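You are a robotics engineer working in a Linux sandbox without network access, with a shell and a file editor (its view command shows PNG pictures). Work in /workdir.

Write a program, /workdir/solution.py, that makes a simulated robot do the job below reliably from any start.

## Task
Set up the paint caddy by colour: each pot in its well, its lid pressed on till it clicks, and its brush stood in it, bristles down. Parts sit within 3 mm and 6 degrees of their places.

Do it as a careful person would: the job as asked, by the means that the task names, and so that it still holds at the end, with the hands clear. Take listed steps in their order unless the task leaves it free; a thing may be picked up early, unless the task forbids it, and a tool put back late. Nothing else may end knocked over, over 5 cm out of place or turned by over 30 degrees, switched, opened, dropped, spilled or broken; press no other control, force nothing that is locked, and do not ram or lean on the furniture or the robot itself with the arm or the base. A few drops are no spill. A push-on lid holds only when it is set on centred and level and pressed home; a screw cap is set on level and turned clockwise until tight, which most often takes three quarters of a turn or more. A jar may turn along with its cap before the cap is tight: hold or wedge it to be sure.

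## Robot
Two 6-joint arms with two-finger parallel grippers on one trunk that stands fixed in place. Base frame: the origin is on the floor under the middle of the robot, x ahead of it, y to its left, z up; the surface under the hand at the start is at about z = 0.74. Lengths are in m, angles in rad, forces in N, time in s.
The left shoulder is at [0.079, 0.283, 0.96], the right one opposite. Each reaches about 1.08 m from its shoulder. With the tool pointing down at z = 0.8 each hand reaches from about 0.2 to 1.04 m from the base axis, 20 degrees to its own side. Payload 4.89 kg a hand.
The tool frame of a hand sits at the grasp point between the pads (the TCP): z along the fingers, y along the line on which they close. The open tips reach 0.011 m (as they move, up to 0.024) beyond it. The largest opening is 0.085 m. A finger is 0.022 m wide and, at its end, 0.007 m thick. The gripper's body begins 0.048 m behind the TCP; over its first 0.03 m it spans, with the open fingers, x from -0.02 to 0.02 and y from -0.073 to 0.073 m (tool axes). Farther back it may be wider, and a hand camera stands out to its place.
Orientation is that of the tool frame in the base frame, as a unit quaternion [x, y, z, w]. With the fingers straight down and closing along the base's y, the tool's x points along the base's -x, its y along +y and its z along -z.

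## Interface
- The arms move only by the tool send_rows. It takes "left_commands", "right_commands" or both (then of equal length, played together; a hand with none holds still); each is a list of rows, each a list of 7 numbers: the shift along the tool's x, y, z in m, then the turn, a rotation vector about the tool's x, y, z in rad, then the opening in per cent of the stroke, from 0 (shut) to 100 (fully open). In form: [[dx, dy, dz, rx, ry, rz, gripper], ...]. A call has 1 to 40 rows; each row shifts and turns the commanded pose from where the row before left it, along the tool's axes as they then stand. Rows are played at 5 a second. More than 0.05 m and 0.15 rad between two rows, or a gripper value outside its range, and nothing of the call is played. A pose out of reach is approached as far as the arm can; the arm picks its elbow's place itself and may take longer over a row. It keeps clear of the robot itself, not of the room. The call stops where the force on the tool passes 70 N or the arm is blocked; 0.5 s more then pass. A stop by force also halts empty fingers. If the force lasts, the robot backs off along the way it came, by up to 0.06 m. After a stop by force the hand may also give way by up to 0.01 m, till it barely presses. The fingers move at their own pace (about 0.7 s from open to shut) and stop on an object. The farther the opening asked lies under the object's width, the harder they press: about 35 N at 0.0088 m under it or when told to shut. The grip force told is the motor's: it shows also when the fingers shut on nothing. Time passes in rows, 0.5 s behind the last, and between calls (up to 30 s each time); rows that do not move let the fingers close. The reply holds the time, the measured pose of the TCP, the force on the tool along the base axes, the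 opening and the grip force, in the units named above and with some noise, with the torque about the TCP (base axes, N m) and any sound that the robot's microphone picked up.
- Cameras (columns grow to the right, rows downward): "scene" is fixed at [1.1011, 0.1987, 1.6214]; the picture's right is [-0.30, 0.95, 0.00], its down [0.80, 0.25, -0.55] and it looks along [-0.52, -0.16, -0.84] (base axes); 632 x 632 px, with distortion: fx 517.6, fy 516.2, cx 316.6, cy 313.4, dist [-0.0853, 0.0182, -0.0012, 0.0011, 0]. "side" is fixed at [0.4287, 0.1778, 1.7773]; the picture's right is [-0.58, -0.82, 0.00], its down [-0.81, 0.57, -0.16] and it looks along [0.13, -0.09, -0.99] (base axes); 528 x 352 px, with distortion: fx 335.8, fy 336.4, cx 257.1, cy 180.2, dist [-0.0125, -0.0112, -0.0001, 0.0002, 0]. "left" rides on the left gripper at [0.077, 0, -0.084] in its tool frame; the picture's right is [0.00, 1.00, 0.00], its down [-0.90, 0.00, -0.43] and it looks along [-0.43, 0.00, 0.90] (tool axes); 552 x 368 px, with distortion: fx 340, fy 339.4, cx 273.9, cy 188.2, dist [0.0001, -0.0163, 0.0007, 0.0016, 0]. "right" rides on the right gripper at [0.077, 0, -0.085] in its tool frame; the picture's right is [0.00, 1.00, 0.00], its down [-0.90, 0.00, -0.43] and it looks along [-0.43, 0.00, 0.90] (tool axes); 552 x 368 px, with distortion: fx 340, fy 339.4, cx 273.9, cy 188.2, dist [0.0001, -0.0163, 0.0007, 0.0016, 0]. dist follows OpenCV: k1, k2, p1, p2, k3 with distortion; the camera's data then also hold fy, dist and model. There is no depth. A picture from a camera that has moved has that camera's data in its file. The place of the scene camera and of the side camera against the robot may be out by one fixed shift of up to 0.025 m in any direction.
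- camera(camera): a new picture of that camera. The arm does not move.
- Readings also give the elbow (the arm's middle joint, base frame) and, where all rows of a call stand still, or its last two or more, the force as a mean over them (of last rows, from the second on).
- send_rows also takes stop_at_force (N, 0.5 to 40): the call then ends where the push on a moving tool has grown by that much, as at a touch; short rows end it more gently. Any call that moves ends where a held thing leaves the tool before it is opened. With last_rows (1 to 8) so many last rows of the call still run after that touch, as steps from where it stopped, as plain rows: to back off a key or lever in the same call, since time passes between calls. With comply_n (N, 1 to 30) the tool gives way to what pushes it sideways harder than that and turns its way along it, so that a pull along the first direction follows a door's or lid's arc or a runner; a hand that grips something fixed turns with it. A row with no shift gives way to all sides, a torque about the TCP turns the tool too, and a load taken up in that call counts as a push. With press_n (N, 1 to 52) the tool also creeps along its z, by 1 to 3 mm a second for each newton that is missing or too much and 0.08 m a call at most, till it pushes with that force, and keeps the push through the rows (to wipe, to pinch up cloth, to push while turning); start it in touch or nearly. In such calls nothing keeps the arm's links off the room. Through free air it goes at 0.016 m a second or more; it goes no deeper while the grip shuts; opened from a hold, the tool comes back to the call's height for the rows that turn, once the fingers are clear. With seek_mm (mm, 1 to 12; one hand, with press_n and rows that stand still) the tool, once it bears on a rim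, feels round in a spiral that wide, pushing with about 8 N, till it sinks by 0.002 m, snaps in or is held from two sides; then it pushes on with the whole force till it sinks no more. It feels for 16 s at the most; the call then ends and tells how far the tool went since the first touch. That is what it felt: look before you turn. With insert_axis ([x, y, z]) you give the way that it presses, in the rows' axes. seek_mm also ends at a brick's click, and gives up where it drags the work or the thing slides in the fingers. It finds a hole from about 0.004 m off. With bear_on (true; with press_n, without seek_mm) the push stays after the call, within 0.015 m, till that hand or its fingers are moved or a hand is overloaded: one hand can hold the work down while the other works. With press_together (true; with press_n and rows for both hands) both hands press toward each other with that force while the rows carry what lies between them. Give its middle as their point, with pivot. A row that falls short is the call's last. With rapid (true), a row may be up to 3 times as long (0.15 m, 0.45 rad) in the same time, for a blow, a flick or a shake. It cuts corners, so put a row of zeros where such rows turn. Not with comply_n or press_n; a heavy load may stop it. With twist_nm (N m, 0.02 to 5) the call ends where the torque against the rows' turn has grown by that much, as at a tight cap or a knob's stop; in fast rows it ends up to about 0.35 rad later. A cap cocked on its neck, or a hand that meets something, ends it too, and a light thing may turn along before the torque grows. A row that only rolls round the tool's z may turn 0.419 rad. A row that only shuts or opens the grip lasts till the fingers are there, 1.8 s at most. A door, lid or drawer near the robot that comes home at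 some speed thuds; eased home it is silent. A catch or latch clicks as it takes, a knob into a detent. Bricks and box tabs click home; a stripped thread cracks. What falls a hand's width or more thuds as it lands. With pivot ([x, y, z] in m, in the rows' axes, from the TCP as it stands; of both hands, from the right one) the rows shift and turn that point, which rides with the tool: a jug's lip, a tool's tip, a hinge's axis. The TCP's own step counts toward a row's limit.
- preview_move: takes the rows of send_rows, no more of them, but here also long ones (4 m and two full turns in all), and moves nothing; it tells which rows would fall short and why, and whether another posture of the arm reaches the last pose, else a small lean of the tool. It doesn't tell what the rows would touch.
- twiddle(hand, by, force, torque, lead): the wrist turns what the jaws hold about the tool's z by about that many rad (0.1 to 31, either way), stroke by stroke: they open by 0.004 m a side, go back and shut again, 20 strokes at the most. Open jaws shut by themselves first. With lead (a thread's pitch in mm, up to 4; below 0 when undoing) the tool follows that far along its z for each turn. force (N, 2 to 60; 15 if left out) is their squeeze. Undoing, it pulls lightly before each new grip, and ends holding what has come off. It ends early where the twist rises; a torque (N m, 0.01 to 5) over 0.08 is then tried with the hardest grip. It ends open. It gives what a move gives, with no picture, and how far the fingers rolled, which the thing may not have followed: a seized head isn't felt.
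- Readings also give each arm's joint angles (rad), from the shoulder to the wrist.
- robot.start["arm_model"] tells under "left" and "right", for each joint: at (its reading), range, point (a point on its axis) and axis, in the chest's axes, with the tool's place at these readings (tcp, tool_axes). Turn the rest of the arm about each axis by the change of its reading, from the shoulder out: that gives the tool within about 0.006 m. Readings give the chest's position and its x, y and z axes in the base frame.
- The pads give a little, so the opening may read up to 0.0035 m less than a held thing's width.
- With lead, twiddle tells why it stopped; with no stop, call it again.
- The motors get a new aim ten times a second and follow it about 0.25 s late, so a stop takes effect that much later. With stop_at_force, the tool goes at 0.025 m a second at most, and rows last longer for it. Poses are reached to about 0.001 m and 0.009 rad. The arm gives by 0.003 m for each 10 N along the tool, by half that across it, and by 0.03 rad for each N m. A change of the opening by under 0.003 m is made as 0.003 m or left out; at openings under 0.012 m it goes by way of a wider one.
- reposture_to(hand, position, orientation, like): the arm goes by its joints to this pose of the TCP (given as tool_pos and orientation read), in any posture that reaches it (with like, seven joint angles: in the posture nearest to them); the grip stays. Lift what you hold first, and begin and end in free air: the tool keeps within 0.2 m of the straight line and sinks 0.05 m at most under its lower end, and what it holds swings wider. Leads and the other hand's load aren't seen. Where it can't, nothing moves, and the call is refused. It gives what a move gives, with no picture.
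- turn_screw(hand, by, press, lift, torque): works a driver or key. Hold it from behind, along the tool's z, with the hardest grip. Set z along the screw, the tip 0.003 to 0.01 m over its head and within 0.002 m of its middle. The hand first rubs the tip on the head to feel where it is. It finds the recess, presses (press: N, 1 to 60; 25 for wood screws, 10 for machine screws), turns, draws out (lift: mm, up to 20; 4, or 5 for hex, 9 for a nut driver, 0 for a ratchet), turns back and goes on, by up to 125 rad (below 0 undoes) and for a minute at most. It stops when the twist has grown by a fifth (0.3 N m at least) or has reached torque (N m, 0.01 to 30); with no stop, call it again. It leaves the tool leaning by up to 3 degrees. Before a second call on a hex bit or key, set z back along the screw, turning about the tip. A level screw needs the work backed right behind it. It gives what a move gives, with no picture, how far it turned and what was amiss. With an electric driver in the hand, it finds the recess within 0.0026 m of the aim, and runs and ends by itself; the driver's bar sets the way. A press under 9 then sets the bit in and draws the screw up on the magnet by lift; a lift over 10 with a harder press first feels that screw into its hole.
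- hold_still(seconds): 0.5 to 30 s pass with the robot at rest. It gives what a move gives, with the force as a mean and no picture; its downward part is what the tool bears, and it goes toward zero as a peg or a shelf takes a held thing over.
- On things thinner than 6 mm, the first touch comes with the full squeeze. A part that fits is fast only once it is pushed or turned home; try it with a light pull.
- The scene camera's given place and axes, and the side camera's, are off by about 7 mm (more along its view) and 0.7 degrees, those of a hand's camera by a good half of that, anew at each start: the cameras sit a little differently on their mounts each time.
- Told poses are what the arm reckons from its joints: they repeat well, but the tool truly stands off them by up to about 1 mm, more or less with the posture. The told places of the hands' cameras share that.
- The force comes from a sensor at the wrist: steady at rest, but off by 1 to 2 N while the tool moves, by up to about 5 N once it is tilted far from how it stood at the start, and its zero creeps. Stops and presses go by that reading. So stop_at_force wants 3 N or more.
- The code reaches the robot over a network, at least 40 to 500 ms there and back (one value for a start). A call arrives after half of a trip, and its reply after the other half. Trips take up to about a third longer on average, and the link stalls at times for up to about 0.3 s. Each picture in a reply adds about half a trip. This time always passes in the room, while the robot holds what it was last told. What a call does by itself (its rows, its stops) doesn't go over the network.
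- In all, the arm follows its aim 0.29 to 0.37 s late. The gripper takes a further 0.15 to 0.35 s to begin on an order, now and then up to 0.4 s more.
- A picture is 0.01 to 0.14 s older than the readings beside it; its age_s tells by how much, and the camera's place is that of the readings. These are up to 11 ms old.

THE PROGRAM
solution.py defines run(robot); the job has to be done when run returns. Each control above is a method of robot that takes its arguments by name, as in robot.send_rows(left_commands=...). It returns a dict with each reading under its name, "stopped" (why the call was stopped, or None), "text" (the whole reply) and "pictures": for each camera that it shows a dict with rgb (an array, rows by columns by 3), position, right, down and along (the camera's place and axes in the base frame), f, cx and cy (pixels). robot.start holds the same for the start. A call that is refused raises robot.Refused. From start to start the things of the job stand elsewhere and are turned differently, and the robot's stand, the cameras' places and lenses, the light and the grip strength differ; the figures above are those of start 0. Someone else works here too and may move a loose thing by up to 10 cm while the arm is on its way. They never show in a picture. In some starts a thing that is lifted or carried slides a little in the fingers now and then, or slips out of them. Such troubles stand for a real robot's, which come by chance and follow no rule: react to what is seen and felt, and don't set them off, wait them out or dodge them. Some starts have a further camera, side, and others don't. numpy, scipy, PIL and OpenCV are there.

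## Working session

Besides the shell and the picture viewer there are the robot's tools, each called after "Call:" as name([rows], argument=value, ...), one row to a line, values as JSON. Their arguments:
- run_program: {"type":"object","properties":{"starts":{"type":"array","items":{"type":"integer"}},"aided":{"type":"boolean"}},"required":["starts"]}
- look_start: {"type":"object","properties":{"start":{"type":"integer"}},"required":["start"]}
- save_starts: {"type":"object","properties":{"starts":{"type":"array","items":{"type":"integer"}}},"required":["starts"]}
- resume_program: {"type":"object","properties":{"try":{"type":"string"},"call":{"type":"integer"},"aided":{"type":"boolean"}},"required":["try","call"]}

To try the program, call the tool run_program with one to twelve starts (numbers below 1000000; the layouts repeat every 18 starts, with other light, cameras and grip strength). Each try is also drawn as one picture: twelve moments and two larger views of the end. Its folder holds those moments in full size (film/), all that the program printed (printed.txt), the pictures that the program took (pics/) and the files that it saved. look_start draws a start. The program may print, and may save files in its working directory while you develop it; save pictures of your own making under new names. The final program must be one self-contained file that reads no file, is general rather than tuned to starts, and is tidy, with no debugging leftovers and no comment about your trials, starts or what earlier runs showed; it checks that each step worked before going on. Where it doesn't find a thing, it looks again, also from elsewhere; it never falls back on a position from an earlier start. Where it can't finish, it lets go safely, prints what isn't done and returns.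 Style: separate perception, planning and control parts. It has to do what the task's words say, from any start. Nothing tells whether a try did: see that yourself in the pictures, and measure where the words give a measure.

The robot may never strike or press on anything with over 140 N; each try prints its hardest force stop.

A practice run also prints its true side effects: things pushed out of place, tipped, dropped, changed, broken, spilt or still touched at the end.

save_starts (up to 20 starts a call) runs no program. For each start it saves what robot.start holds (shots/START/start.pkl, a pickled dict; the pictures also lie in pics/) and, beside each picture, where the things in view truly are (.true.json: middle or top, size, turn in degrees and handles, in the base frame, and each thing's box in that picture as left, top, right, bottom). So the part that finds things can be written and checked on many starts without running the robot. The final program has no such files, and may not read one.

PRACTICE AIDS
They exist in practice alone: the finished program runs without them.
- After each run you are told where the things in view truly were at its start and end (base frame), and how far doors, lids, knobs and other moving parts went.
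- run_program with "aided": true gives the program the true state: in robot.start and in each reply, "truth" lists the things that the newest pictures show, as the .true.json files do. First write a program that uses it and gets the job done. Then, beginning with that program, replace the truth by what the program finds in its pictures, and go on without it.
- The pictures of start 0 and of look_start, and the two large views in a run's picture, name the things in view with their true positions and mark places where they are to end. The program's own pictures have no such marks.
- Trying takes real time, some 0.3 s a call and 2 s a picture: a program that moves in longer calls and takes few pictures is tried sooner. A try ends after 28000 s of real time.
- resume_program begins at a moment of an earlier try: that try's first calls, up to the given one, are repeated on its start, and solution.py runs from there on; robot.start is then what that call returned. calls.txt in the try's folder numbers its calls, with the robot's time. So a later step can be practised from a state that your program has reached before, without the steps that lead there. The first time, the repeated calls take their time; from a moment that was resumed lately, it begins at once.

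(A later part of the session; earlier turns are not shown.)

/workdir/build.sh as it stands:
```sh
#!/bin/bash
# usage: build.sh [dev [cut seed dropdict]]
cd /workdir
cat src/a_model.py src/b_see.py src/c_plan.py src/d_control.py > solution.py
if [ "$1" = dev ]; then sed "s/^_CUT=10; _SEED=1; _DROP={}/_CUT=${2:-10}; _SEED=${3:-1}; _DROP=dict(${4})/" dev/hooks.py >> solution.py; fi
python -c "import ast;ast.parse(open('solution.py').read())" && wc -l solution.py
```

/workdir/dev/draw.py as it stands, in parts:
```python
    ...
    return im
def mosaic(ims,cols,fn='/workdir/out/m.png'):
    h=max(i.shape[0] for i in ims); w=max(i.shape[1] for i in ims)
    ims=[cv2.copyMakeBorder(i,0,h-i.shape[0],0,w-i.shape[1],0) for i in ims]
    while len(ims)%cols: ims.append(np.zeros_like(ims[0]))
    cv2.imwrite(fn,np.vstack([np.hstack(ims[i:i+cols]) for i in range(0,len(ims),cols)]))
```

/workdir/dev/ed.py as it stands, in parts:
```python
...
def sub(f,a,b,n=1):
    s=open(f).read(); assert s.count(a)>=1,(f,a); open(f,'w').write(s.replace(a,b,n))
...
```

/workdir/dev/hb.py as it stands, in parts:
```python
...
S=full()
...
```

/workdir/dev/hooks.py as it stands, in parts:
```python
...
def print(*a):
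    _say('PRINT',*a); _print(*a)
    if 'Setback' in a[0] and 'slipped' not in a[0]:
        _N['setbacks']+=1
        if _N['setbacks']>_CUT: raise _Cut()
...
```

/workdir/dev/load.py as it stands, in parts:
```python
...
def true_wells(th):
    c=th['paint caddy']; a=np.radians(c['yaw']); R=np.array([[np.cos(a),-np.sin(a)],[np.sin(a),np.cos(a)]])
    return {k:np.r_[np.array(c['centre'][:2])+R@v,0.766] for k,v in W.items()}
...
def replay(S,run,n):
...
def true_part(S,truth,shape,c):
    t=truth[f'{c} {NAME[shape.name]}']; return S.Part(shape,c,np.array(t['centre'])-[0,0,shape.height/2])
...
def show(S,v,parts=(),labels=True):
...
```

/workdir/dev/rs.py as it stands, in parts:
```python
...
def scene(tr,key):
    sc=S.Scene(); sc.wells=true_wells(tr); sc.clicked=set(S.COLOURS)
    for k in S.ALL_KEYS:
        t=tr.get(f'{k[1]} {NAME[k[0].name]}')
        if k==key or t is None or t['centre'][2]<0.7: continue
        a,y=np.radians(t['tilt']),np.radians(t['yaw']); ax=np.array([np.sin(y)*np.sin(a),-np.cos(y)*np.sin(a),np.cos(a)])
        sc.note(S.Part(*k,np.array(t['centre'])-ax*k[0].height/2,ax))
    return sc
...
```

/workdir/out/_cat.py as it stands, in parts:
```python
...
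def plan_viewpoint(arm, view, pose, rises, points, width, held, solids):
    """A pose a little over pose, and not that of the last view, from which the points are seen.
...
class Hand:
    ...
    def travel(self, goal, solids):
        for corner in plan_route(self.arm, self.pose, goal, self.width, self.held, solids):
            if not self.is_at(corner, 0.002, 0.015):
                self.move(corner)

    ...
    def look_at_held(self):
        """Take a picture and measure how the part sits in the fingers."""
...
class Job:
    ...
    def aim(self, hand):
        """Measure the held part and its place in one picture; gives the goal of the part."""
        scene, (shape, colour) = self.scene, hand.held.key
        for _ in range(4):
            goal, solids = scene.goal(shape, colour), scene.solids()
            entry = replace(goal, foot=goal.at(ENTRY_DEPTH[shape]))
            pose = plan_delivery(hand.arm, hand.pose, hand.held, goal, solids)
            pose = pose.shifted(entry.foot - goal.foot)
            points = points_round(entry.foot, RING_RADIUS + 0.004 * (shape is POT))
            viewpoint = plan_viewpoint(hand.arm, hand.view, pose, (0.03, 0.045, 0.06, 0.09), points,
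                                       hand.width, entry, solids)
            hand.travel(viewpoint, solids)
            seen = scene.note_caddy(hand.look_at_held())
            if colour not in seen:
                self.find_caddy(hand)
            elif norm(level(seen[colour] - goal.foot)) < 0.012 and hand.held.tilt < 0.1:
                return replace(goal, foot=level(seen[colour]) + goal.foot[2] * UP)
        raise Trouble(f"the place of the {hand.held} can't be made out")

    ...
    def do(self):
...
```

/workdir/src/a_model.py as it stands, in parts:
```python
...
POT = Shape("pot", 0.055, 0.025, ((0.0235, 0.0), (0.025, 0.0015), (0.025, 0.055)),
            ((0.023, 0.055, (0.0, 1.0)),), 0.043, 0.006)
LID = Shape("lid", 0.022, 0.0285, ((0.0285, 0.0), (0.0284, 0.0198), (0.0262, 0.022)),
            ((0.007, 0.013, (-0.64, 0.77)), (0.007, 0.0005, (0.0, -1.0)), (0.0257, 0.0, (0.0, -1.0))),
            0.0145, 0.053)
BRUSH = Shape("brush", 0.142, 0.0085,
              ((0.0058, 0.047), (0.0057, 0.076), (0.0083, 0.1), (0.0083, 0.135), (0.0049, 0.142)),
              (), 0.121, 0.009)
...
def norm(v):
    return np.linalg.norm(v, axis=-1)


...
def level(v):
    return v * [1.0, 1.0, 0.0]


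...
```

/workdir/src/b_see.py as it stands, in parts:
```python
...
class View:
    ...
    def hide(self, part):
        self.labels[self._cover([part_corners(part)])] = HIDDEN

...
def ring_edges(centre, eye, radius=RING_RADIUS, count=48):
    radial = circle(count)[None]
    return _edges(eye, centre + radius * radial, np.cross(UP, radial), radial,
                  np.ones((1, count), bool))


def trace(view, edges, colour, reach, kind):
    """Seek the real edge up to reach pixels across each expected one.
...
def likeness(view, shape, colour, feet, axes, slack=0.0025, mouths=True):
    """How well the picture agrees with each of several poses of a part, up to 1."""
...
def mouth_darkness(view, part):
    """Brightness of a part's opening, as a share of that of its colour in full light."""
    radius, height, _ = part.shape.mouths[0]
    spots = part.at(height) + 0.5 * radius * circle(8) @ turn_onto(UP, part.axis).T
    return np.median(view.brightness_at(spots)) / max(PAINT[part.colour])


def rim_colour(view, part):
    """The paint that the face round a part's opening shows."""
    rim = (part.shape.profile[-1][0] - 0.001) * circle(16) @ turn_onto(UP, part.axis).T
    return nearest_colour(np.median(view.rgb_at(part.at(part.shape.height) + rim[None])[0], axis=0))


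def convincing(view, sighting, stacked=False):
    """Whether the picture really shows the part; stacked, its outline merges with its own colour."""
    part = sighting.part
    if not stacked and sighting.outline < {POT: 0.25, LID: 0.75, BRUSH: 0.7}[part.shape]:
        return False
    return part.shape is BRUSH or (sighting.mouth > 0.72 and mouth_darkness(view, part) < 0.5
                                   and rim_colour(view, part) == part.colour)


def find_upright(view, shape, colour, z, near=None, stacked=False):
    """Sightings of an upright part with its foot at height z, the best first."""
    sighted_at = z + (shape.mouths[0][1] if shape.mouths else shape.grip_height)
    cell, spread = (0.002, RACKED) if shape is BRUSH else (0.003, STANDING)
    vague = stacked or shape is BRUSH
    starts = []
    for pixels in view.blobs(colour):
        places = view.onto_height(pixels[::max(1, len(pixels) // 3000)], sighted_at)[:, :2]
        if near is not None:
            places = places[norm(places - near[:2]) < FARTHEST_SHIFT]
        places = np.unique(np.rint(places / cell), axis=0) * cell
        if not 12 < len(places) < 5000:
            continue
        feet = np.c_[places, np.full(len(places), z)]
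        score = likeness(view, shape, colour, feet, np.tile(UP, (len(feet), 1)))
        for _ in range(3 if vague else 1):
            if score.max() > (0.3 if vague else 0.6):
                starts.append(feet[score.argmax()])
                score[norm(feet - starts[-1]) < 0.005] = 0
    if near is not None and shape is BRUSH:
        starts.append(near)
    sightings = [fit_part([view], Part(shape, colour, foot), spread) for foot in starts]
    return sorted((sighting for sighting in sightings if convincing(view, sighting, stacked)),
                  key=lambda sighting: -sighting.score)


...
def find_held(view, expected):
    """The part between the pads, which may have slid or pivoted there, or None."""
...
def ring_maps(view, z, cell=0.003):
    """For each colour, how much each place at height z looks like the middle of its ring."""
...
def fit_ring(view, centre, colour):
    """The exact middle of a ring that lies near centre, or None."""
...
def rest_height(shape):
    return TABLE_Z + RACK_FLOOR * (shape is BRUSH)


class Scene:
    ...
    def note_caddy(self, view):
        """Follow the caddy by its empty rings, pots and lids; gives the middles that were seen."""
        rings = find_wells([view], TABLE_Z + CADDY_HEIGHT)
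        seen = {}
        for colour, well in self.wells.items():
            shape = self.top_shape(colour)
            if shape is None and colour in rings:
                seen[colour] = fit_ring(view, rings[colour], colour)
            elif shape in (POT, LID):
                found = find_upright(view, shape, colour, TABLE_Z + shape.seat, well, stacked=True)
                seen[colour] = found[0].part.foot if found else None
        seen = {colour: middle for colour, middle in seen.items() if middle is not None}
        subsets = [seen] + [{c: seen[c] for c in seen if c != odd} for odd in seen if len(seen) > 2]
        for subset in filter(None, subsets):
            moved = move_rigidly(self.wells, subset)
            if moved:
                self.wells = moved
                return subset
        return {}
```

```bash
cd /workdir; python - <<'E'
import json,glob
for f in glob.glob('shots/0/pics/*scene.true.json'):
    d=json.load(open(f))
    print(d.keys())
    for t in d['things']:
        if 'caddy' in t['name'] or 'rack' in t['name'] or 'red' in t['name']: print(t)
E
```

```text
dict_keys(['time_s', 'things'])
{'name': 'paint caddy', 'centre': [0.61, 0.0, 0.753], 'size': [0.27, 0.16, 0.026], 'yaw': -90.0, 'tilt': 0, 'foot_top_z': [0.74, 0.766], 'box': [218, 281, 374, 387]}
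{'name': 'red paint pot', 'centre': [0.549, 0.217, 0.767], 'size': [0.05, 0.05, 0.055], 'yaw': -107.0, 'tilt': 0, 'foot_top_z': [0.74, 0.795], 'box': [398, 311, 428, 347]}
{'name': 'red chubby brush', 'centre': [0.745, -0.291, 0.817], 'size': [0.017, 0.017, 0.142], 'yaw': -95.0, 'tilt': 0, 'foot_top_z': [0.746, 0.888], 'box': [110, 310, 135, 345]}
{'name': 'red funnel lid', 'centre': [0.574, -0.325, 0.751], 'size': [0.057, 0.057, 0.022], 'yaw': -125.0, 'tilt': 0, 'foot_top_z': [0.74, 0.762], 'box': [144, 267, 174, 294]}
```

```bash
cd /workdir/dev; cat t43.py; cat tr.sh; for r in 54 55 58; do echo == $r; grep -n -B6 -A1 "PRINT Setback" ../runs/019_start$r/trace.txt | cut -c1-170; done
```

```text
from hb import *
import os
def hovers(run):
    n=None; out=[]; cur=None
    for l in open(f'/workdir/runs/{run}/trace.txt'):
        m=re.match(r'  #(\d+) cam',l)
        if m: n=int(m[1])
        m=re.match(r'hover (\w+) (\w+)',l)
        if m: cur=m.groups()
        if l.startswith('   grip ') or 'is not where it was' in l: out.append((run,n,*cur,l.startswith('   grip ')))
    return out
if __name__=='__main__':
  runs=[r for r in sorted(os.listdir('/workdir/runs')) if os.path.exists(f'/workdir/runs/{r}/views.pkl') and r>='018']
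  ims=[]; res=[]
  for r in runs:
    for run,n,c,what,ok in hovers(r):
        if what!='brush': continue
        v,_,tr=replay(S,run,n); p=true_part(S,tr,S.BRUSH,c); tilt=tr[f'{c} chubby brush']['tilt']
        log=[]; orig=S.convincing
        S.convincing=lambda view,s,stacked=False: log.append(s) or True
        S.find_upright(v,S.BRUSH,c,.746,p.foot); S.convincing=orig
        log=[s for s in log if S.norm(s.part.foot-p.foot)<.012]
        o=log[0].outline if log else 0
        res.append(o)
        if o<0.8 or tilt>1:
            print(run,n,c,ok,'tilt',tilt,[(round(s.outline,2),((s.part.middle-p.middle)*1e3).round(1).tolist()) for s in log], S.likeness(v,S.BRUSH,c,p.foot[None],p.axis[None]).round(2))
            if o<.75: ims.append(overlay(S,v,[(s.part,(255,0,255)) for s in log] or [(p,(255,0,0))],sc=4,pad=20))
  print(np.percentile(res,(0,5,10,25,50,100)).round(2))
  mosaic(ims[:12],6)
#!/bin/bash
# compact trace: skip survey internals and plain moves
awk '/^survey/{s=1;print} /^   endsurvey/{s=0;next} !s' /workdir/runs/$1/trace.txt | grep -v -E "^  #.* cam [a-z]*$" | grep -E -v "^  #[0-9]+ t[0-9]+ [lr] n[0-9]+ d[0-9.]+ g[0-9]+  pos .* [0-9.]+ $" | grep -v -E "stop_at_force': 5\} pos .* [0-9.]+ $" | sed -e "s/stopped in row \([0-9]*\) ([a-z]* hand):/STOP r\1/" -e "s/{'stop_at_force': \([0-9]*\)}/sf\1/" | cut -c1-${2:-150}
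== 54
181-   placed? yellow pot True 1 o0.29 m0.92 x0.08 tilt 0.0 err [1.3, -0.4, -0.1] true_tilt 0 off [-0.4, 0.2, -0.6]
182-install red pot
183-hover red pot
184-  #150 t265 l n1 d33.9 g79  pos [0.6472, 0.0009, 0.8848] F [-0.1, -0.3, -0.8] w 0.0673 0.1 
185-  #151 t268 l n6 d239.3 g79  pos [0.5457, 0.218, 0.8848] F [-0.2, -1.1, -0.4] w 0.0673 0.1 
186-  #152 cam left
187:PRINT Setback: the red pot is not where it was.
188-  #153 t270 l n2 d50.0 g79  pos [0.5456, 0.2178, 0.9349] F [-0.1, -0.5, -0.1] w 0.0673 0.0 
--
269-   placed? orange pot True 1 o0.26 m0.92 x0.08 tilt 0.0 err [0.9, -0.9, -0.2] true_tilt 0 off [-0.1, 0.0, -0.7]
270-install green pot
271-hover green pot
272-  #212 t374 l n1 d34.6 g79  pos [0.5717, 0.0445, 0.8845] F [-0.6, -0.3, -0.3] w 0.0673 0.1 
273-  #213 t376 l n8 d319.6 g79  pos [0.5802, 0.3674, 0.8854] F [-0.5, -1.2, 0.1] w 0.0673 0.1 
274-  #214 cam left
275:PRINT Setback: the green pot is not where it was.
276-  #215 t378 l n2 d50.0 g79  pos [0.5799, 0.3671, 0.9348] F [-0.5, -0.4, -0.4] w 0.0673 0.2 
== 55
581-install red brush
582-hover red brush
583-  #422 t622 r n1 d36.3 g40  pos [0.6507, 0.1178, 0.9712] F [0.1, -1.1, -0.4] w 0.0344 0.2 
584-  #423 t626 r n14 d401.6 g40  pos [0.7809, -0.3267, 0.9737] F [0.5, -0.2, -0.2] w 0.0344 0.0 
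585-  #424 t627 r n1 d2.0 g40  pos [0.7808, -0.3263, 0.9711] F [0.1, -0.3, -0.5] w 0.0344 0.0 
586-  #425 cam right
587:PRINT Setback: the red brush is not where it was.
588-  #426 t628 r n1 d28.9 g40  pos [0.7799, -0.3266, 1.0] F [0.0, -0.7, -0.7] w 0.0344 0.1 
== 58
76-install blue pot
77-hover blue pot
78-  #68 t122 l n1 d11.0 g100  pos [0.5787, 0.1065, 0.8836] F [0.2, -0.9, 0.9] w 0.0852 0.1 
79-  #69 t127 l n20 d151.7 g100  pos [0.5186, -0.0808, 0.8836] F [1.2, -0.2, 0.7] w 0.0852 0.1 
80-  #70 t128 l n1 d0.0 g79  pos [0.5187, -0.0807, 0.8835] F [1.3, 0.3, 0.6] w 0.0672 0.2 
81-  #71 cam left
82:PRINT Setback: the blue pot is not where it was.
83-  #72 t130 l n2 d50.0 g79  pos [0.5186, -0.0811, 0.9337] F [0.7, 0.0, 0.3] w 0.0672 0.1 
```

```bash
cd /workdir/dev; cat draw.py; cat > t45.py <<'E'
from hb import *
ims=[]
for run,n,c,sh in (('019_start54',152,'red',S.POT),('019_start54',214,'green',S.POT),('019_start55',425,'red',S.BRUSH),('019_start58',71,'blue',S.POT)):
    v,_,tr=replay(S,run,n); p=true_part(S,tr,sh,c)
    log=[]; orig=S.convincing
    S.convincing=lambda view,s,stacked=False: log.append(s) or True
    S.find_upright(v,sh,c,S.rest_height(sh),p.foot); S.convincing=orig
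    print(run,n,c,p.foot,[(round(s.outline,2),round(s.mouth,2),((s.part.middle-p.middle)*1e3).round(1).tolist(), sh.mouths and (S.mouth_darkness(v,s.part).round(2),S.rim_colour(v,s.part))) for s in log], S.likeness(v,sh,c,p.foot[None],p.axis[None]).round(2))
    ims.append(show(S,v,[s.part for s in log]))
cv2.imwrite('/workdir/out/m.png',np.vstack(ims))
E
python t45.py
```

```text
import numpy as np, cv2
def overlay(S,v,parts,sc=4,pad=14,gain=None):
    pts=[]
    for p,col in parts:
        for fn in [S.outline_edges]+[S.mouth_edges]*bool(p.shape.mouths):
            e=fn(p.shape,p.foot[None],p.axis[None],v.eye,64); pts+=[(q,col) for q in v.project(e.points[e.valid])]
    a=np.array([q for q,_ in pts]); lo=np.maximum(a.min(0)-pad,0).astype(int); hi=np.minimum(a.max(0)+pad,[552,368]).astype(int)
    c=v.rgb[lo[1]:hi[1],lo[0]:hi[0]]
    im=(np.sqrt((c/ (gain or np.percentile(c,99))).clip(0,1))*255).astype(np.uint8)
    im=np.ascontiguousarray(cv2.resize(im,None,fx=sc,fy=sc,interpolation=cv2.INTER_CUBIC)[...,::-1])
    for q,col in pts: cv2.circle(im,tuple(np.rint(((q-lo+.5)*sc-.5)*8).astype(int)),10,col,-1,cv2.LINE_AA,3)
    return im
def mosaic(ims,cols,fn='/workdir/out/m.png'):
    h=max(i.shape[0] for i in ims); w=max(i.shape[1] for i in ims)
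    ims=[cv2.copyMakeBorder(i,0,h-i.shape[0],0,w-i.shape[1],0) for i in ims]
    while len(ims)%cols: ims.append(np.zeros_like(ims[0]))
    cv2.imwrite(fn,np.vstack([np.hstack(ims[i:i+cols]) for i in range(0,len(ims),cols)]))
019_start54 152 red [0.549  0.217  0.7395] [(np.float64(0.92), np.float64(0.71), [0.4, -0.7, -0.3], (np.float32(0.35), 'red'))] [0.86]
019_start54 214 green [0.579  0.368  0.7395] [(np.float64(0.65), np.float64(0.71), [1.0, -1.1, -0.3], (np.float32(0.25), 'green'))] [0.82]
019_start55 425 red [ 0.781 -0.319  0.746] [(np.float64(0.62), np.float64(0.0), [-0.9, 0.5, -0.1], ()), (np.float64(0.7), np.float64(0.0), [0.0, -4.9, 0.3], ()), (np.float64(0.69), np.float64(0.0), [-0.8, 0.5, -0.1], ())] [0.32]
019_start58 71 blue [ 0.517  -0.082   0.7395] [(np.float64(0.64), np.float64(0.67), [-0.0, -1.1, -0.3], (np.float32(0.23), 'blue'))] [0.84]
```

View /workdir/out/m.png

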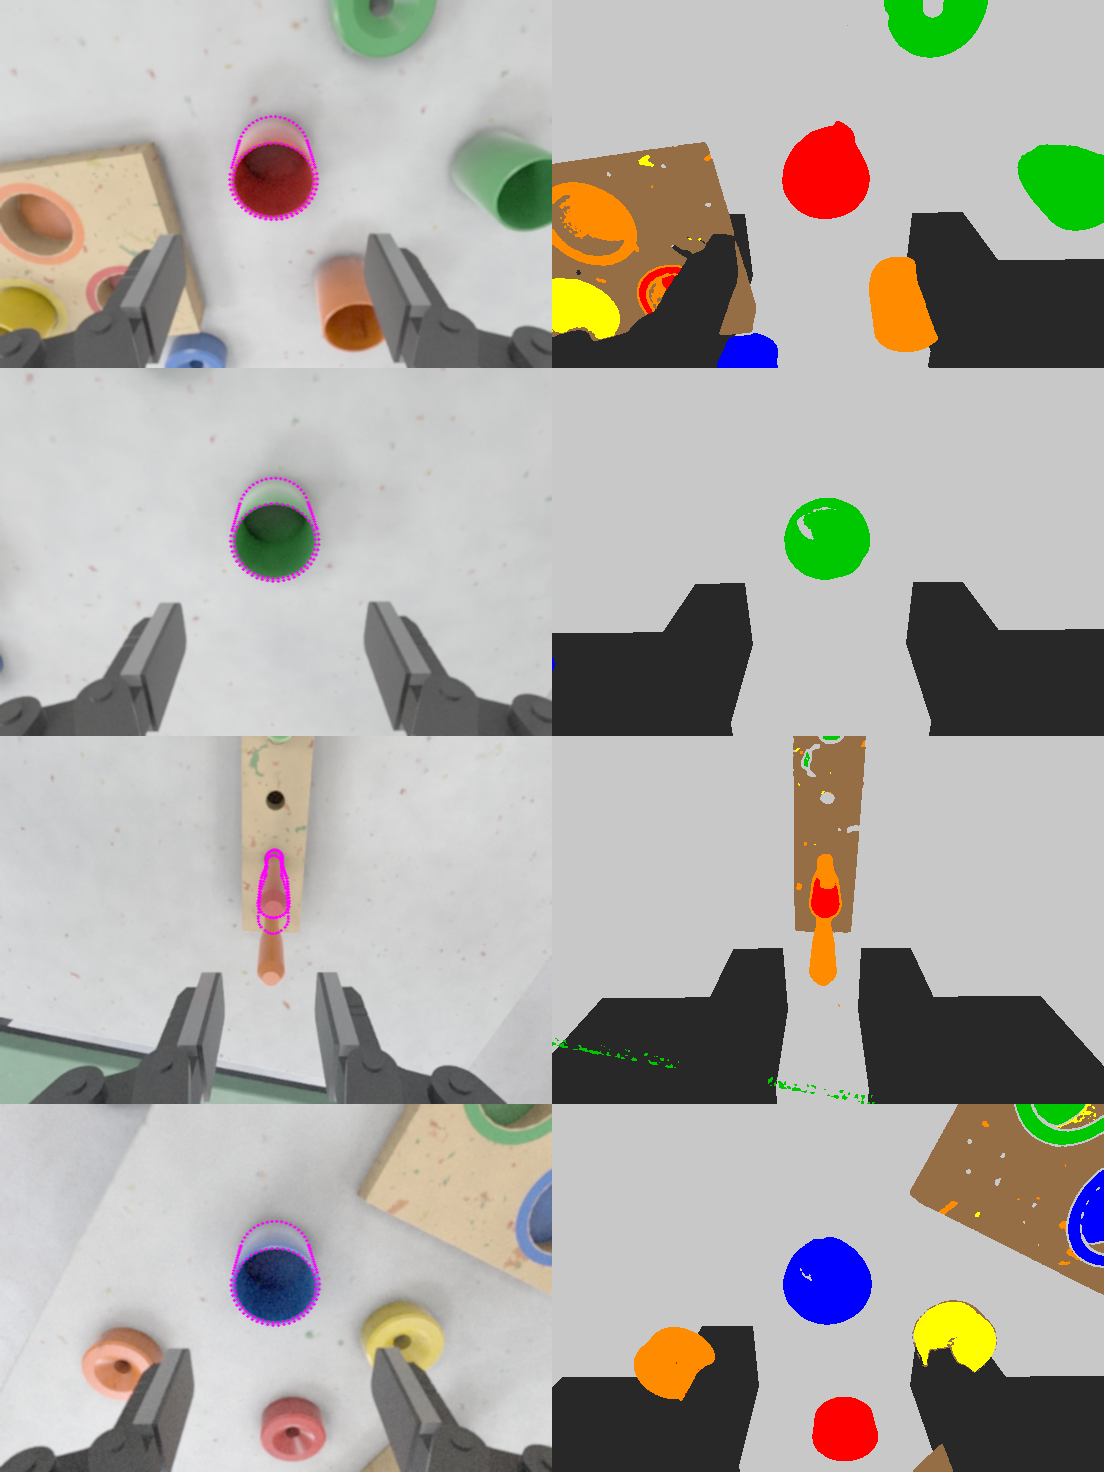

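```bash
cd /workdir/dev; cat ed.py; python - <<'E'
from ed import *
sub(B,'''def convincing(view, sighting, stacked=False):
    """Whether the picture really shows the part; stacked, its outline merges with its own colour."""
    part = sighting.part
    if not stacked and sighting.outline < {POT: 0.25, LID: 0.75, BRUSH: 0.7}[part.shape]:
        return False
    return part.shape is BRUSH or (sighting.mouth > 0.72 and mouth_darkness(view, part) < 0.5
                                   and rim_colour(view, part) == part.colour)
''','''def convincing(view, sighting, near, stacked):
    """Whether the picture really shows the part; right where it is expected, less proof will do.

    Stacked, its outline merges with the same colour under it.
    """
    part = sighting.part
    rigour = 0.82 if near is not None and norm(level(part.foot - near)) < 0.004 else 1.0
    if not stacked and sighting.outline < rigour * {POT: 0.25, LID: 0.75, BRUSH: 0.7}[part.shape]:
        return False
    return part.shape is BRUSH or (sighting.mouth > rigour * 0.72 and mouth_darkness(view, part) < 0.5
                                   and rim_colour(view, part) == part.colour)
''')
sub(B,"if convincing(view, sighting, stacked)),","if convincing(view, sighting, near, stacked)),")
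E
grep -n -B12 -A12 "^find_caddy" ../runs/019_start55/trace.txt | cut -c1-150 | head -120
```

```text
A='/workdir/src/a_model.py';B='/workdir/src/b_see.py';C='/workdir/src/c_plan.py';D='/workdir/src/d_control.py';H='/workdir/dev/hooks.py'
def sub(f,a,b,n=1):
    s=open(f).read(); assert s.count(a)>=1,(f,a); open(f,'w').write(s.replace(a,b,n))
def between(f,a,b,new):
    s=open(f).read(); i=s.index(a); j=s.index(b,i); open(f,'w').write(s[:i]+new+s[j:])
154-  #121 t187 l n1 d5.7 g79 {'stop_at_force': 5} pos [0.5179, 0.3089, 0.7948] F [-0.3, 0.0, 0.3] w 0.0676 0.1 
155-  #122 cam left
156-  #123 t189 l n1 d0.0 g0  pos [0.5179, 0.3089, 0.7949] F [-0.2, 0.1, 3.0] w 0.0499 33.0 
157-  #124 t190 l n2 d30.0 g0  pos [0.5176, 0.3088, 0.824] F [0.2, 0.3, -0.2] w 0.0499 32.8 
158-   grasped o0.90 m0.98 x0.02 tilt 0.3 slant 0
159-insert left
160-aim left
161-  #125 t191 l n3 d60.0 g0  pos [0.5175, 0.3084, 0.8845] F [-0.4, 0.2, -0.2] w 0.0499 33.0 
162-  #126 t194 l n9 d257.9 g0  pos [0.7032, 0.1278, 0.8843] F [-0.7, 0.3, 0.3] w 0.0499 32.3 
163-  #127 t195 l n2 d33.0 g0  pos [0.7029, 0.1285, 0.8506] F [0.1, 0.2, 0.2] w 0.0499 32.0 
164-  #128 cam left
165-   held in tool [0.3, 0.8, 12.0] tilt 0.1 err [1.7, 0.4, 0.1] true_tilt 1
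166:find_caddy left
167-  #129 t197 l n3 d47.5 g0  pos [0.6657, 0.1585, 0.8511] F [-0.2, 0.2, -0.1] w 0.0499 33.2 
168-  #130 t200 l n11 d311.8 g0  pos [0.6651, 0.1584, 1.1626] F [0.2, 0.2, -0.5] w 0.0499 32.4 
169-  #131 cam left
170-   held in tool [0.4, 0.6, 11.8] tilt 6.1 err [1.7, 1.1, -0.5] true_tilt 6
171-  #132 t203 l n11 d311.8 g0  pos [0.6639, 0.1581, 0.8502] F [-0.7, 0.1, 0.1] w 0.0499 32.5 
172-  #133 t204 l n3 d49.7 g0  pos [0.7035, 0.1265, 0.8508] F [0.7, 0.1, 0.0] w 0.0499 32.1 
173-  #134 cam left
174-   held in tool [0.4, 0.8, 12.0] tilt 0.2 err [1.2, 0.4, 0.3] true_tilt 1
175:find_caddy left
176-  #135 t206 l n3 d49.3 g0  pos [0.6657, 0.159, 0.8509] F [0.5, 0.2, -0.6] w 0.0499 32.8 
177-  #136 t209 l n11 d312.0 g0  pos [0.6652, 0.1584, 1.1635] F [0.2, 0.2, -0.4] w 0.0499 32.4 
178-  #137 cam left
179-   held in tool [-0.2, 0.6, 12.2] tilt 6.4 err [1.2, 1.0, -0.1] true_tilt 7
180-  #138 t213 l n11 d312.3 g0  pos [0.6664, 0.1584, 0.8501] F [-0.1, 0.9, -0.5] w 0.0499 32.3 
181-  #139 t214 l n3 d47.3 g0  pos [0.7024, 0.1269, 0.8516] F [-0.5, 0.2, 0.2] w 0.0499 31.8 
182-  #140 cam left
183-   held in tool [-0.0, 0.6, 12.1] tilt 0.3 err [1.4, 0.6, -0.0] true_tilt 1
184:find_caddy left
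185-  #141 t216 l n3 d48.2 g0  pos [0.6653, 0.1592, 0.8514] F [0.7, 0.8, 0.3] w 0.0499 32.5 
186-  #142 t219 l n11 d311.5 g0  pos [0.6657, 0.1586, 1.1627] F [-0.3, 0.5, -0.5] w 0.0499 32.6 
187-  #143 cam left
188-   held in tool [-0.1, 0.5, 12.0] tilt 6.1 err [1.8, 1.0, -0.7] true_tilt 6
189-  #144 t222 l n11 d311.7 g0  pos [0.6657, 0.1593, 0.8516] F [-0.3, 0.4, -0.1] w 0.0499 32.5 
190-  #145 t223 l n3 d48.6 g0  pos [0.7022, 0.1273, 0.8511] F [0.5, 0.9, -0.2] w 0.0499 32.5 
191-  #146 cam left
192-   held in tool [0.3, 0.8, 12.5] tilt 0.2 err [1.9, 1.2, -0.9] true_tilt 1
193-   goal [0.6736, 0.1369, 0.746] 
194-  #147 t225 l n1 d29.8 g0  pos [0.6731, 0.1364, 0.8504] F [0.0, 1.0, 0.3] w 0.0499 32.7 
195-  #148 t226 l n1 d14.9 g0 {'stop_at_force': 5} pos [0.6741, 0.1354, 0.8361] F [0.2, 0.5, 0.0] w 0.0499 32.4 
196-  #149 t227 l n1 d5.6 g0 {'stop_at_force': 5} pos [0.674, 0.1368, 0.8302] F [0.1, 0.1, -0.2] w 0.0499 32.8 
```

```bash
cd /workdir/dev; cat hb.py | head -30; cat > t46.py <<'E'
from hb import *
ims=[]
run='019_start55'
for n in (128,134,140,146):
    v,held,tr=replay(S,run,n); w=true_wells(tr)
    h=S.find_held(v,held); v.hide(h)
    places,maps=S.ring_maps(v,.766)
    c=held.colour
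    print(n,c,{k:round(float(m.max()),2) for k,m in maps.items()})
    cen=w[c]
    for reach in (8,4,2.5):
        p,a,d,cnt=S.trace(v,S.ring_edges(cen,v.eye),c,reach,'ring'); print('  ',len(p),cnt)
    print(S.fit_ring(v,cen,c))
    ims.append(show(S,v,[]))
cv2.imwrite('/workdir/out/m.png',np.vstack(ims[:2]))
E
python t46.py
```

```text
"""held-brush test set"""
from load import *; from draw import *
import re
S=full()
def cases(run,what='brush'):
    n=None; out=[]; cur=None
    for l in open(f'/workdir/runs/{run}/trace.txt'):
        m=re.match(r'  #(\d+) cam',l)
        if m: n=int(m[1])
        m=re.match(r'install (\w+) (\w+)',l)
        if m: cur=m[2]; first=True
        if l.startswith('   grasped'): first=True
        if l.startswith('   held in tool') and cur==what: out.append((run,n,first)); first=False
    return out
def true_held(v,held,tr):
    """true pose: from the true middle, assuming the axis passes through the grip line's plane"""
    t=tr[f'{held.colour} {NAME[held.shape.name]}']; return np.array(t['centre']),t['tilt']
if __name__=='__main__':
    ims=[]
    for s in sys.argv[1:]:
        for run,n,first in cases(f'018_start{s}'):
            if not first: continue
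            v,held,tr=replay(S,run,n); c,tilt=true_held(v,held,tr)
            f=S.find_held(v,held)
            e=(f.middle-c)*1e3
            if S.norm(e)>4:
                print(run,n,held.colour,'before',((held.middle-c)*1e3).round(1),'after',e.round(1),round(np.degrees(f.tilt),1),tilt)
                ims.append(overlay(S,v,[(held,(255,0,0)),(f,(255,0,255))],sc=3,pad=22))
    mosaic(ims[:12],6)
128 red {'red': 0.49, 'yellow': 0.63, 'blue': 0.16, 'orange': 0.32, 'green': 0.14}
   36 36
   36 36
   18 36
[0.67372764 0.13697827 0.766     ]
134 red {'red': 0.49, 'yellow': 0.63, 'blue': 0.18, 'orange': 0.3, 'green': 0.14}
   37 37
   37 37
   19 37
[0.67370271 0.13697299 0.766     ]
140 red {'red': 0.49, 'yellow': 0.63, 'blue': 0.19, 'orange': 0.31, 'green': 0.15}
   37 37
   37 37
   18 37
[0.67379227 0.13697815 0.766     ]
146 red {'red': 0.51, 'yellow': 0.6, 'blue': 0.18, 'orange': 0.31, 'green': 0.16}
   37 37
   37 37
   21 37
[0.67357489 0.1369244  0.766     ]
```

View /workdir/out/m.png

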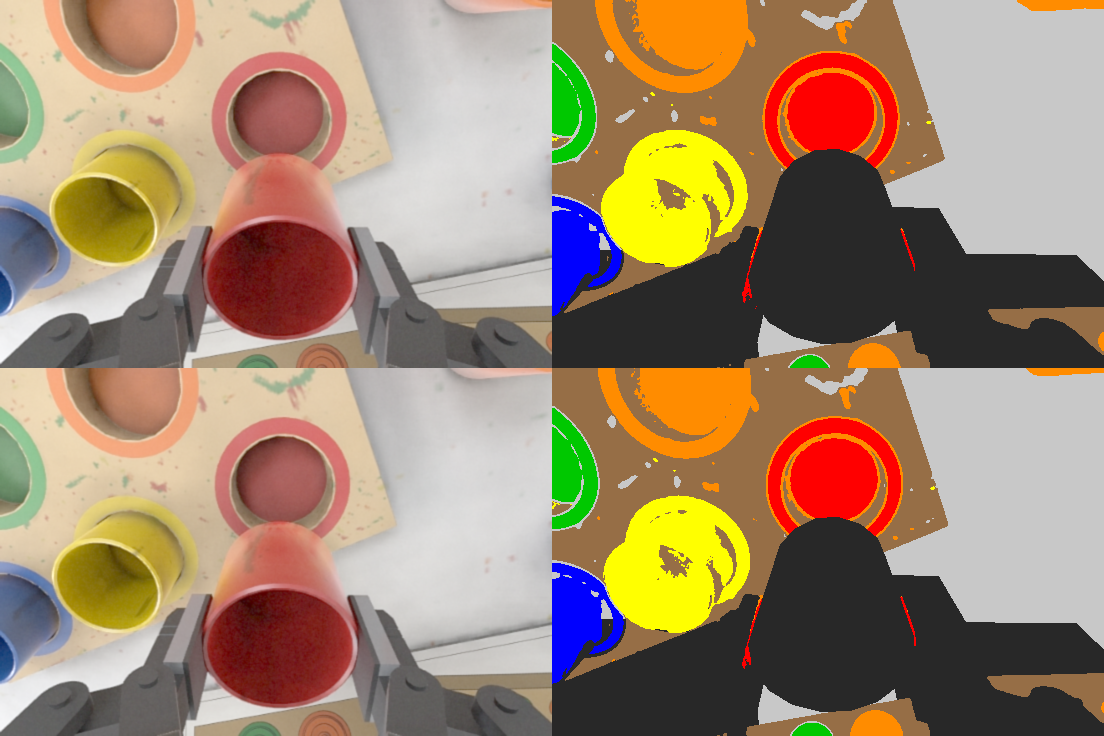

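```bash
cd /workdir/dev; python - <<'E'
from ed import *
sub(B,'''            if shape is None and colour in rings:
                seen[colour] = fit_ring(view, rings[colour], colour)
''','''            if shape is None:
                seen[colour] = fit_ring(view, rings.get(colour, well), colour)
''')
sub(D,'''        scene, (shape, colour) = self.scene, hand.held.key
        for _ in range(4):
''','''        scene, (shape, colour), view = self.scene, hand.held.key, hand.view
        for _ in range(4):
''')
sub(D,'''            viewpoint = plan_viewpoint(hand.arm, hand.view, pose, (0.03, 0.045, 0.06, 0.09), points,
                                       hand.width, entry, solids)
            hand.travel(viewpoint, solids)
            seen = scene.note_caddy(hand.look_at_held())
''','''            viewpoint = plan_viewpoint(hand.arm, view, pose, (0.03, 0.045, 0.06, 0.09), points,
                                       hand.width, entry, solids)
            hand.travel(viewpoint, solids)
            view = hand.look_at_held()
            seen = scene.note_caddy(view)
''')
E
cat mc.py; cat drops.sh; cat rs.py
```

```text
# Monte Carlo: can a rolled part be retrieved?
from load import *
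import sys
S=full(); UP=S.UP
rng=np.random.default_rng(int(sys.argv[2]) if len(sys.argv)>2 else 0)
def scene_for(s,key):
    th=truth(s); sc=S.Scene(); sc.wells=true_wells(th)
    for sh,c in S.ALL_KEYS:
        t=th[f'{c} {NAME[sh.name]}']; sc.loose[sh,c]=S.Part(sh,c,np.array(t['centre'])-[0,0,sh.height/2])
    sc.front=min(p.foot[0] for p in sc.loose.values())
    sc.rack=S.block_round(np.array([sc.loose[S.BRUSH,c].foot for c in S.COLOURS]),S.RACK_HALF_SIZE,S.RACK_HEIGHT)
    for sh,cols in S.STEPS:
        for c in sorted(cols,key=lambda c:-sc.wells[c][0]):
            if (sh,c)==key:
                p=sc.loose.pop(key); return sc,p
            del sc.loose[sh,c]; sc.placed.add((sh,c))
def surface(p):
    hs=np.linspace(0,p.shape.height,12); pr=np.array(p.shape.profile); rs=np.interp(hs,pr[:,1],pr[:,0])
    R=S.turn_onto(UP,p.axis)
    return np.vstack([p.at(h)+r*S.circle(24)@R.T for h,r in zip(hs,rs)])
def rolled(sc,p0,key):
    sh=key[0]; g=sc.goal(*key)
    for _ in range(200):
        at=p0.foot+rng.random()*(g.foot-p0.foot)+rng.normal(0,.04,3); a=rng.uniform(0,6.3); ax=np.array([np.cos(a),np.sin(a),0]); d=np.cross(UP,ax)
        mk=lambda c:S.Part(*key,S.level(c)+(.74+sh.radius)*UP-sh.height/2*ax,ax)
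        gap=lambda c:min(so.distance(surface(mk(c))).min() for so in sc.solids())
        if gap(at)<0: continue
        for t in np.arange(0,rng.exponential(.15),.001):
            if gap(at+.001*d)<0: break
            at=at+.001*d
        if .42<at[0]<1.0 and abs(at[1])<.65: return mk(at),gap(at)
def solve(sc,p,key):
    steps=[]
    for _ in range(4):
        o=[(S.plan_retrieval(S.Arm(s),p,sc),s) for s in ('left','right')]
        (c,g,put,rest),side=min(o,key=lambda o:o[0][0])
        if np.isinf(c): return steps+['FAIL']
        steps.append(f"{side[0]}{'E' if S.endwise(p,g.axes) else ''} c{c:.0f} lean{np.degrees(S.angle_between(g.axes[:,2],-UP)):.0f} bank{np.degrees(np.arcsin(abs(g.axes[2,1]))):.0f} sl{np.degrees(S.slant(g,p)):.0f}")
        if rest is None or rest.tilt<.1: return steps
        p=rest
    return steps+['LOOP']
if __name__=='__main__':
    sh={s.name:s for s in S.STACK}[sys.argv[1]]
    for i in range(int(sys.argv[3]) if len(sys.argv)>3 else 24):
        s=i%18; key=sh,S.COLOURS[rng.integers(5)]
        sc,p0=scene_for(s,key); p,gap=rolled(sc,p0,key); t=time.time()
        print(s,key[1].ljust(6),p.middle[:2].round(2),p.axis[:2].round(1),'gap %3.0f'%(gap*1e3),' | '.join(solve(sc,p,key)),'%.0fs'%(time.time()-t),flush=True)
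#!/bin/bash
for r in "$@"; do echo "== $r"; grep -E "DROPPED|PRINT|noted|retrieval|exactly None" /workdir/runs/$r/trace.txt | grep -v "practice drop" | sed -e 's/exactly None.*truth/  none; truth/' -e 's/PRINT Setback:/  !/' | uniq | cut -c1-130; done
"""replay the find_exactly calls of recorded runs"""
from load import *; from draw import *
import re, ast, sys
S=full()
SH={s.name:s for s in S.STACK}
def cases(run):
    key=None; place=None; cams=[]; out=[]
    for l in open(f'/workdir/runs/{run}/trace.txt'):
        m=re.match(r'search (\w+) (\w+)',l)
        if m: key=(SH[m[2]],m[1])
        m=re.match(r'  #(\d+) cam',l)
        if m: cams.append(int(m[1]))
        m=re.match(r'   looked (\[.*\]) (\d+)',l)
        if m: place=np.array(ast.literal_eval(m[1])); ns=cams[-int(m[2]):]
        if l.startswith('   exactly') and place is not None: out.append((run,key,place,ns,l.split()[1]))
    return out
def scene(tr,key):
    sc=S.Scene(); sc.wells=true_wells(tr); sc.clicked=set(S.COLOURS)
    for k in S.ALL_KEYS:
        t=tr.get(f'{k[1]} {NAME[k[0].name]}')
        if k==key or t is None or t['centre'][2]<0.7: continue
        a,y=np.radians(t['tilt']),np.radians(t['yaw']); ax=np.array([np.sin(y)*np.sin(a),-np.cos(y)*np.sin(a),np.cos(a)])
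        sc.note(S.Part(*k,np.array(t['centre'])-ax*k[0].height/2,ax))
    return sc
def run_case(c):
    run,key,place,ns,old=c
    vs=[replay(S,run,n) for n in ns]; tr=vs[-1][2]; views=[v for v,_,_ in vs]
    t=tr[f'{key[1]} {NAME[key[0].name]}']
    return scene(tr,key),views,t
if __name__=='__main__':
    want=sys.argv[1]; LAST=[]
    fp=S.fit_part
    def f(*a,**k):
        s=fp(*a,**k); LAST.append(s); return s
    S.fit_part=f
    for run in sys.argv[2:]:
        for c in cases(run):
            if c[1][0].name not in want: continue
            sc,views,t=run_case(c); d=S.norm(S.level(np.array(t['centre'])-c[2]))
            if t['centre'][2]<0.7 or (d>0.07 and 'far' not in want): continue
            LAST.clear(); t0=time.time(); p=sc.find_exactly(views,c[1],c[2])
            ok=p is not None and S.norm(p.middle-t['centre'])<0.0045 and abs(np.degrees(p.tilt)-t['tilt'])<6
            tag='ok  ' if ok else ('far ' if d>0.055 else 'MISS') if p is None else 'BAD '
            print(tag,run,c[3][0],c[1][1],c[1][0].name,f'd{d:.3f} tilt {t["tilt"]}',p and (((p.middle-t['centre'])*1e3).round(1).tolist(),round(np.degrees(p.tilt))),'|',*[f'o{s.outline:.2f} m{s.mouth:.2f} x{s.mouth_missing:.2f} t{np.degrees(s.part.tilt):.0f} {[round(float(S.mouth_darkness(v,s.part)),2) for v in views if c[1][0] is S.POT and S.dot(S.unit(v.eye-s.part.at(.055)),s.part.axis)>.12]};' for s in sorted(LAST[-8:],key=lambda s:S.doubt(views,s)-s.score)[:3]],f'{time.time()-t0:.1f}s',flush=True)
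```

```bash
cd /workdir; ./build.sh dev 25 2 "pot=.2,lid=.2,brush=.3"
```

```text
2160 solution.py
```

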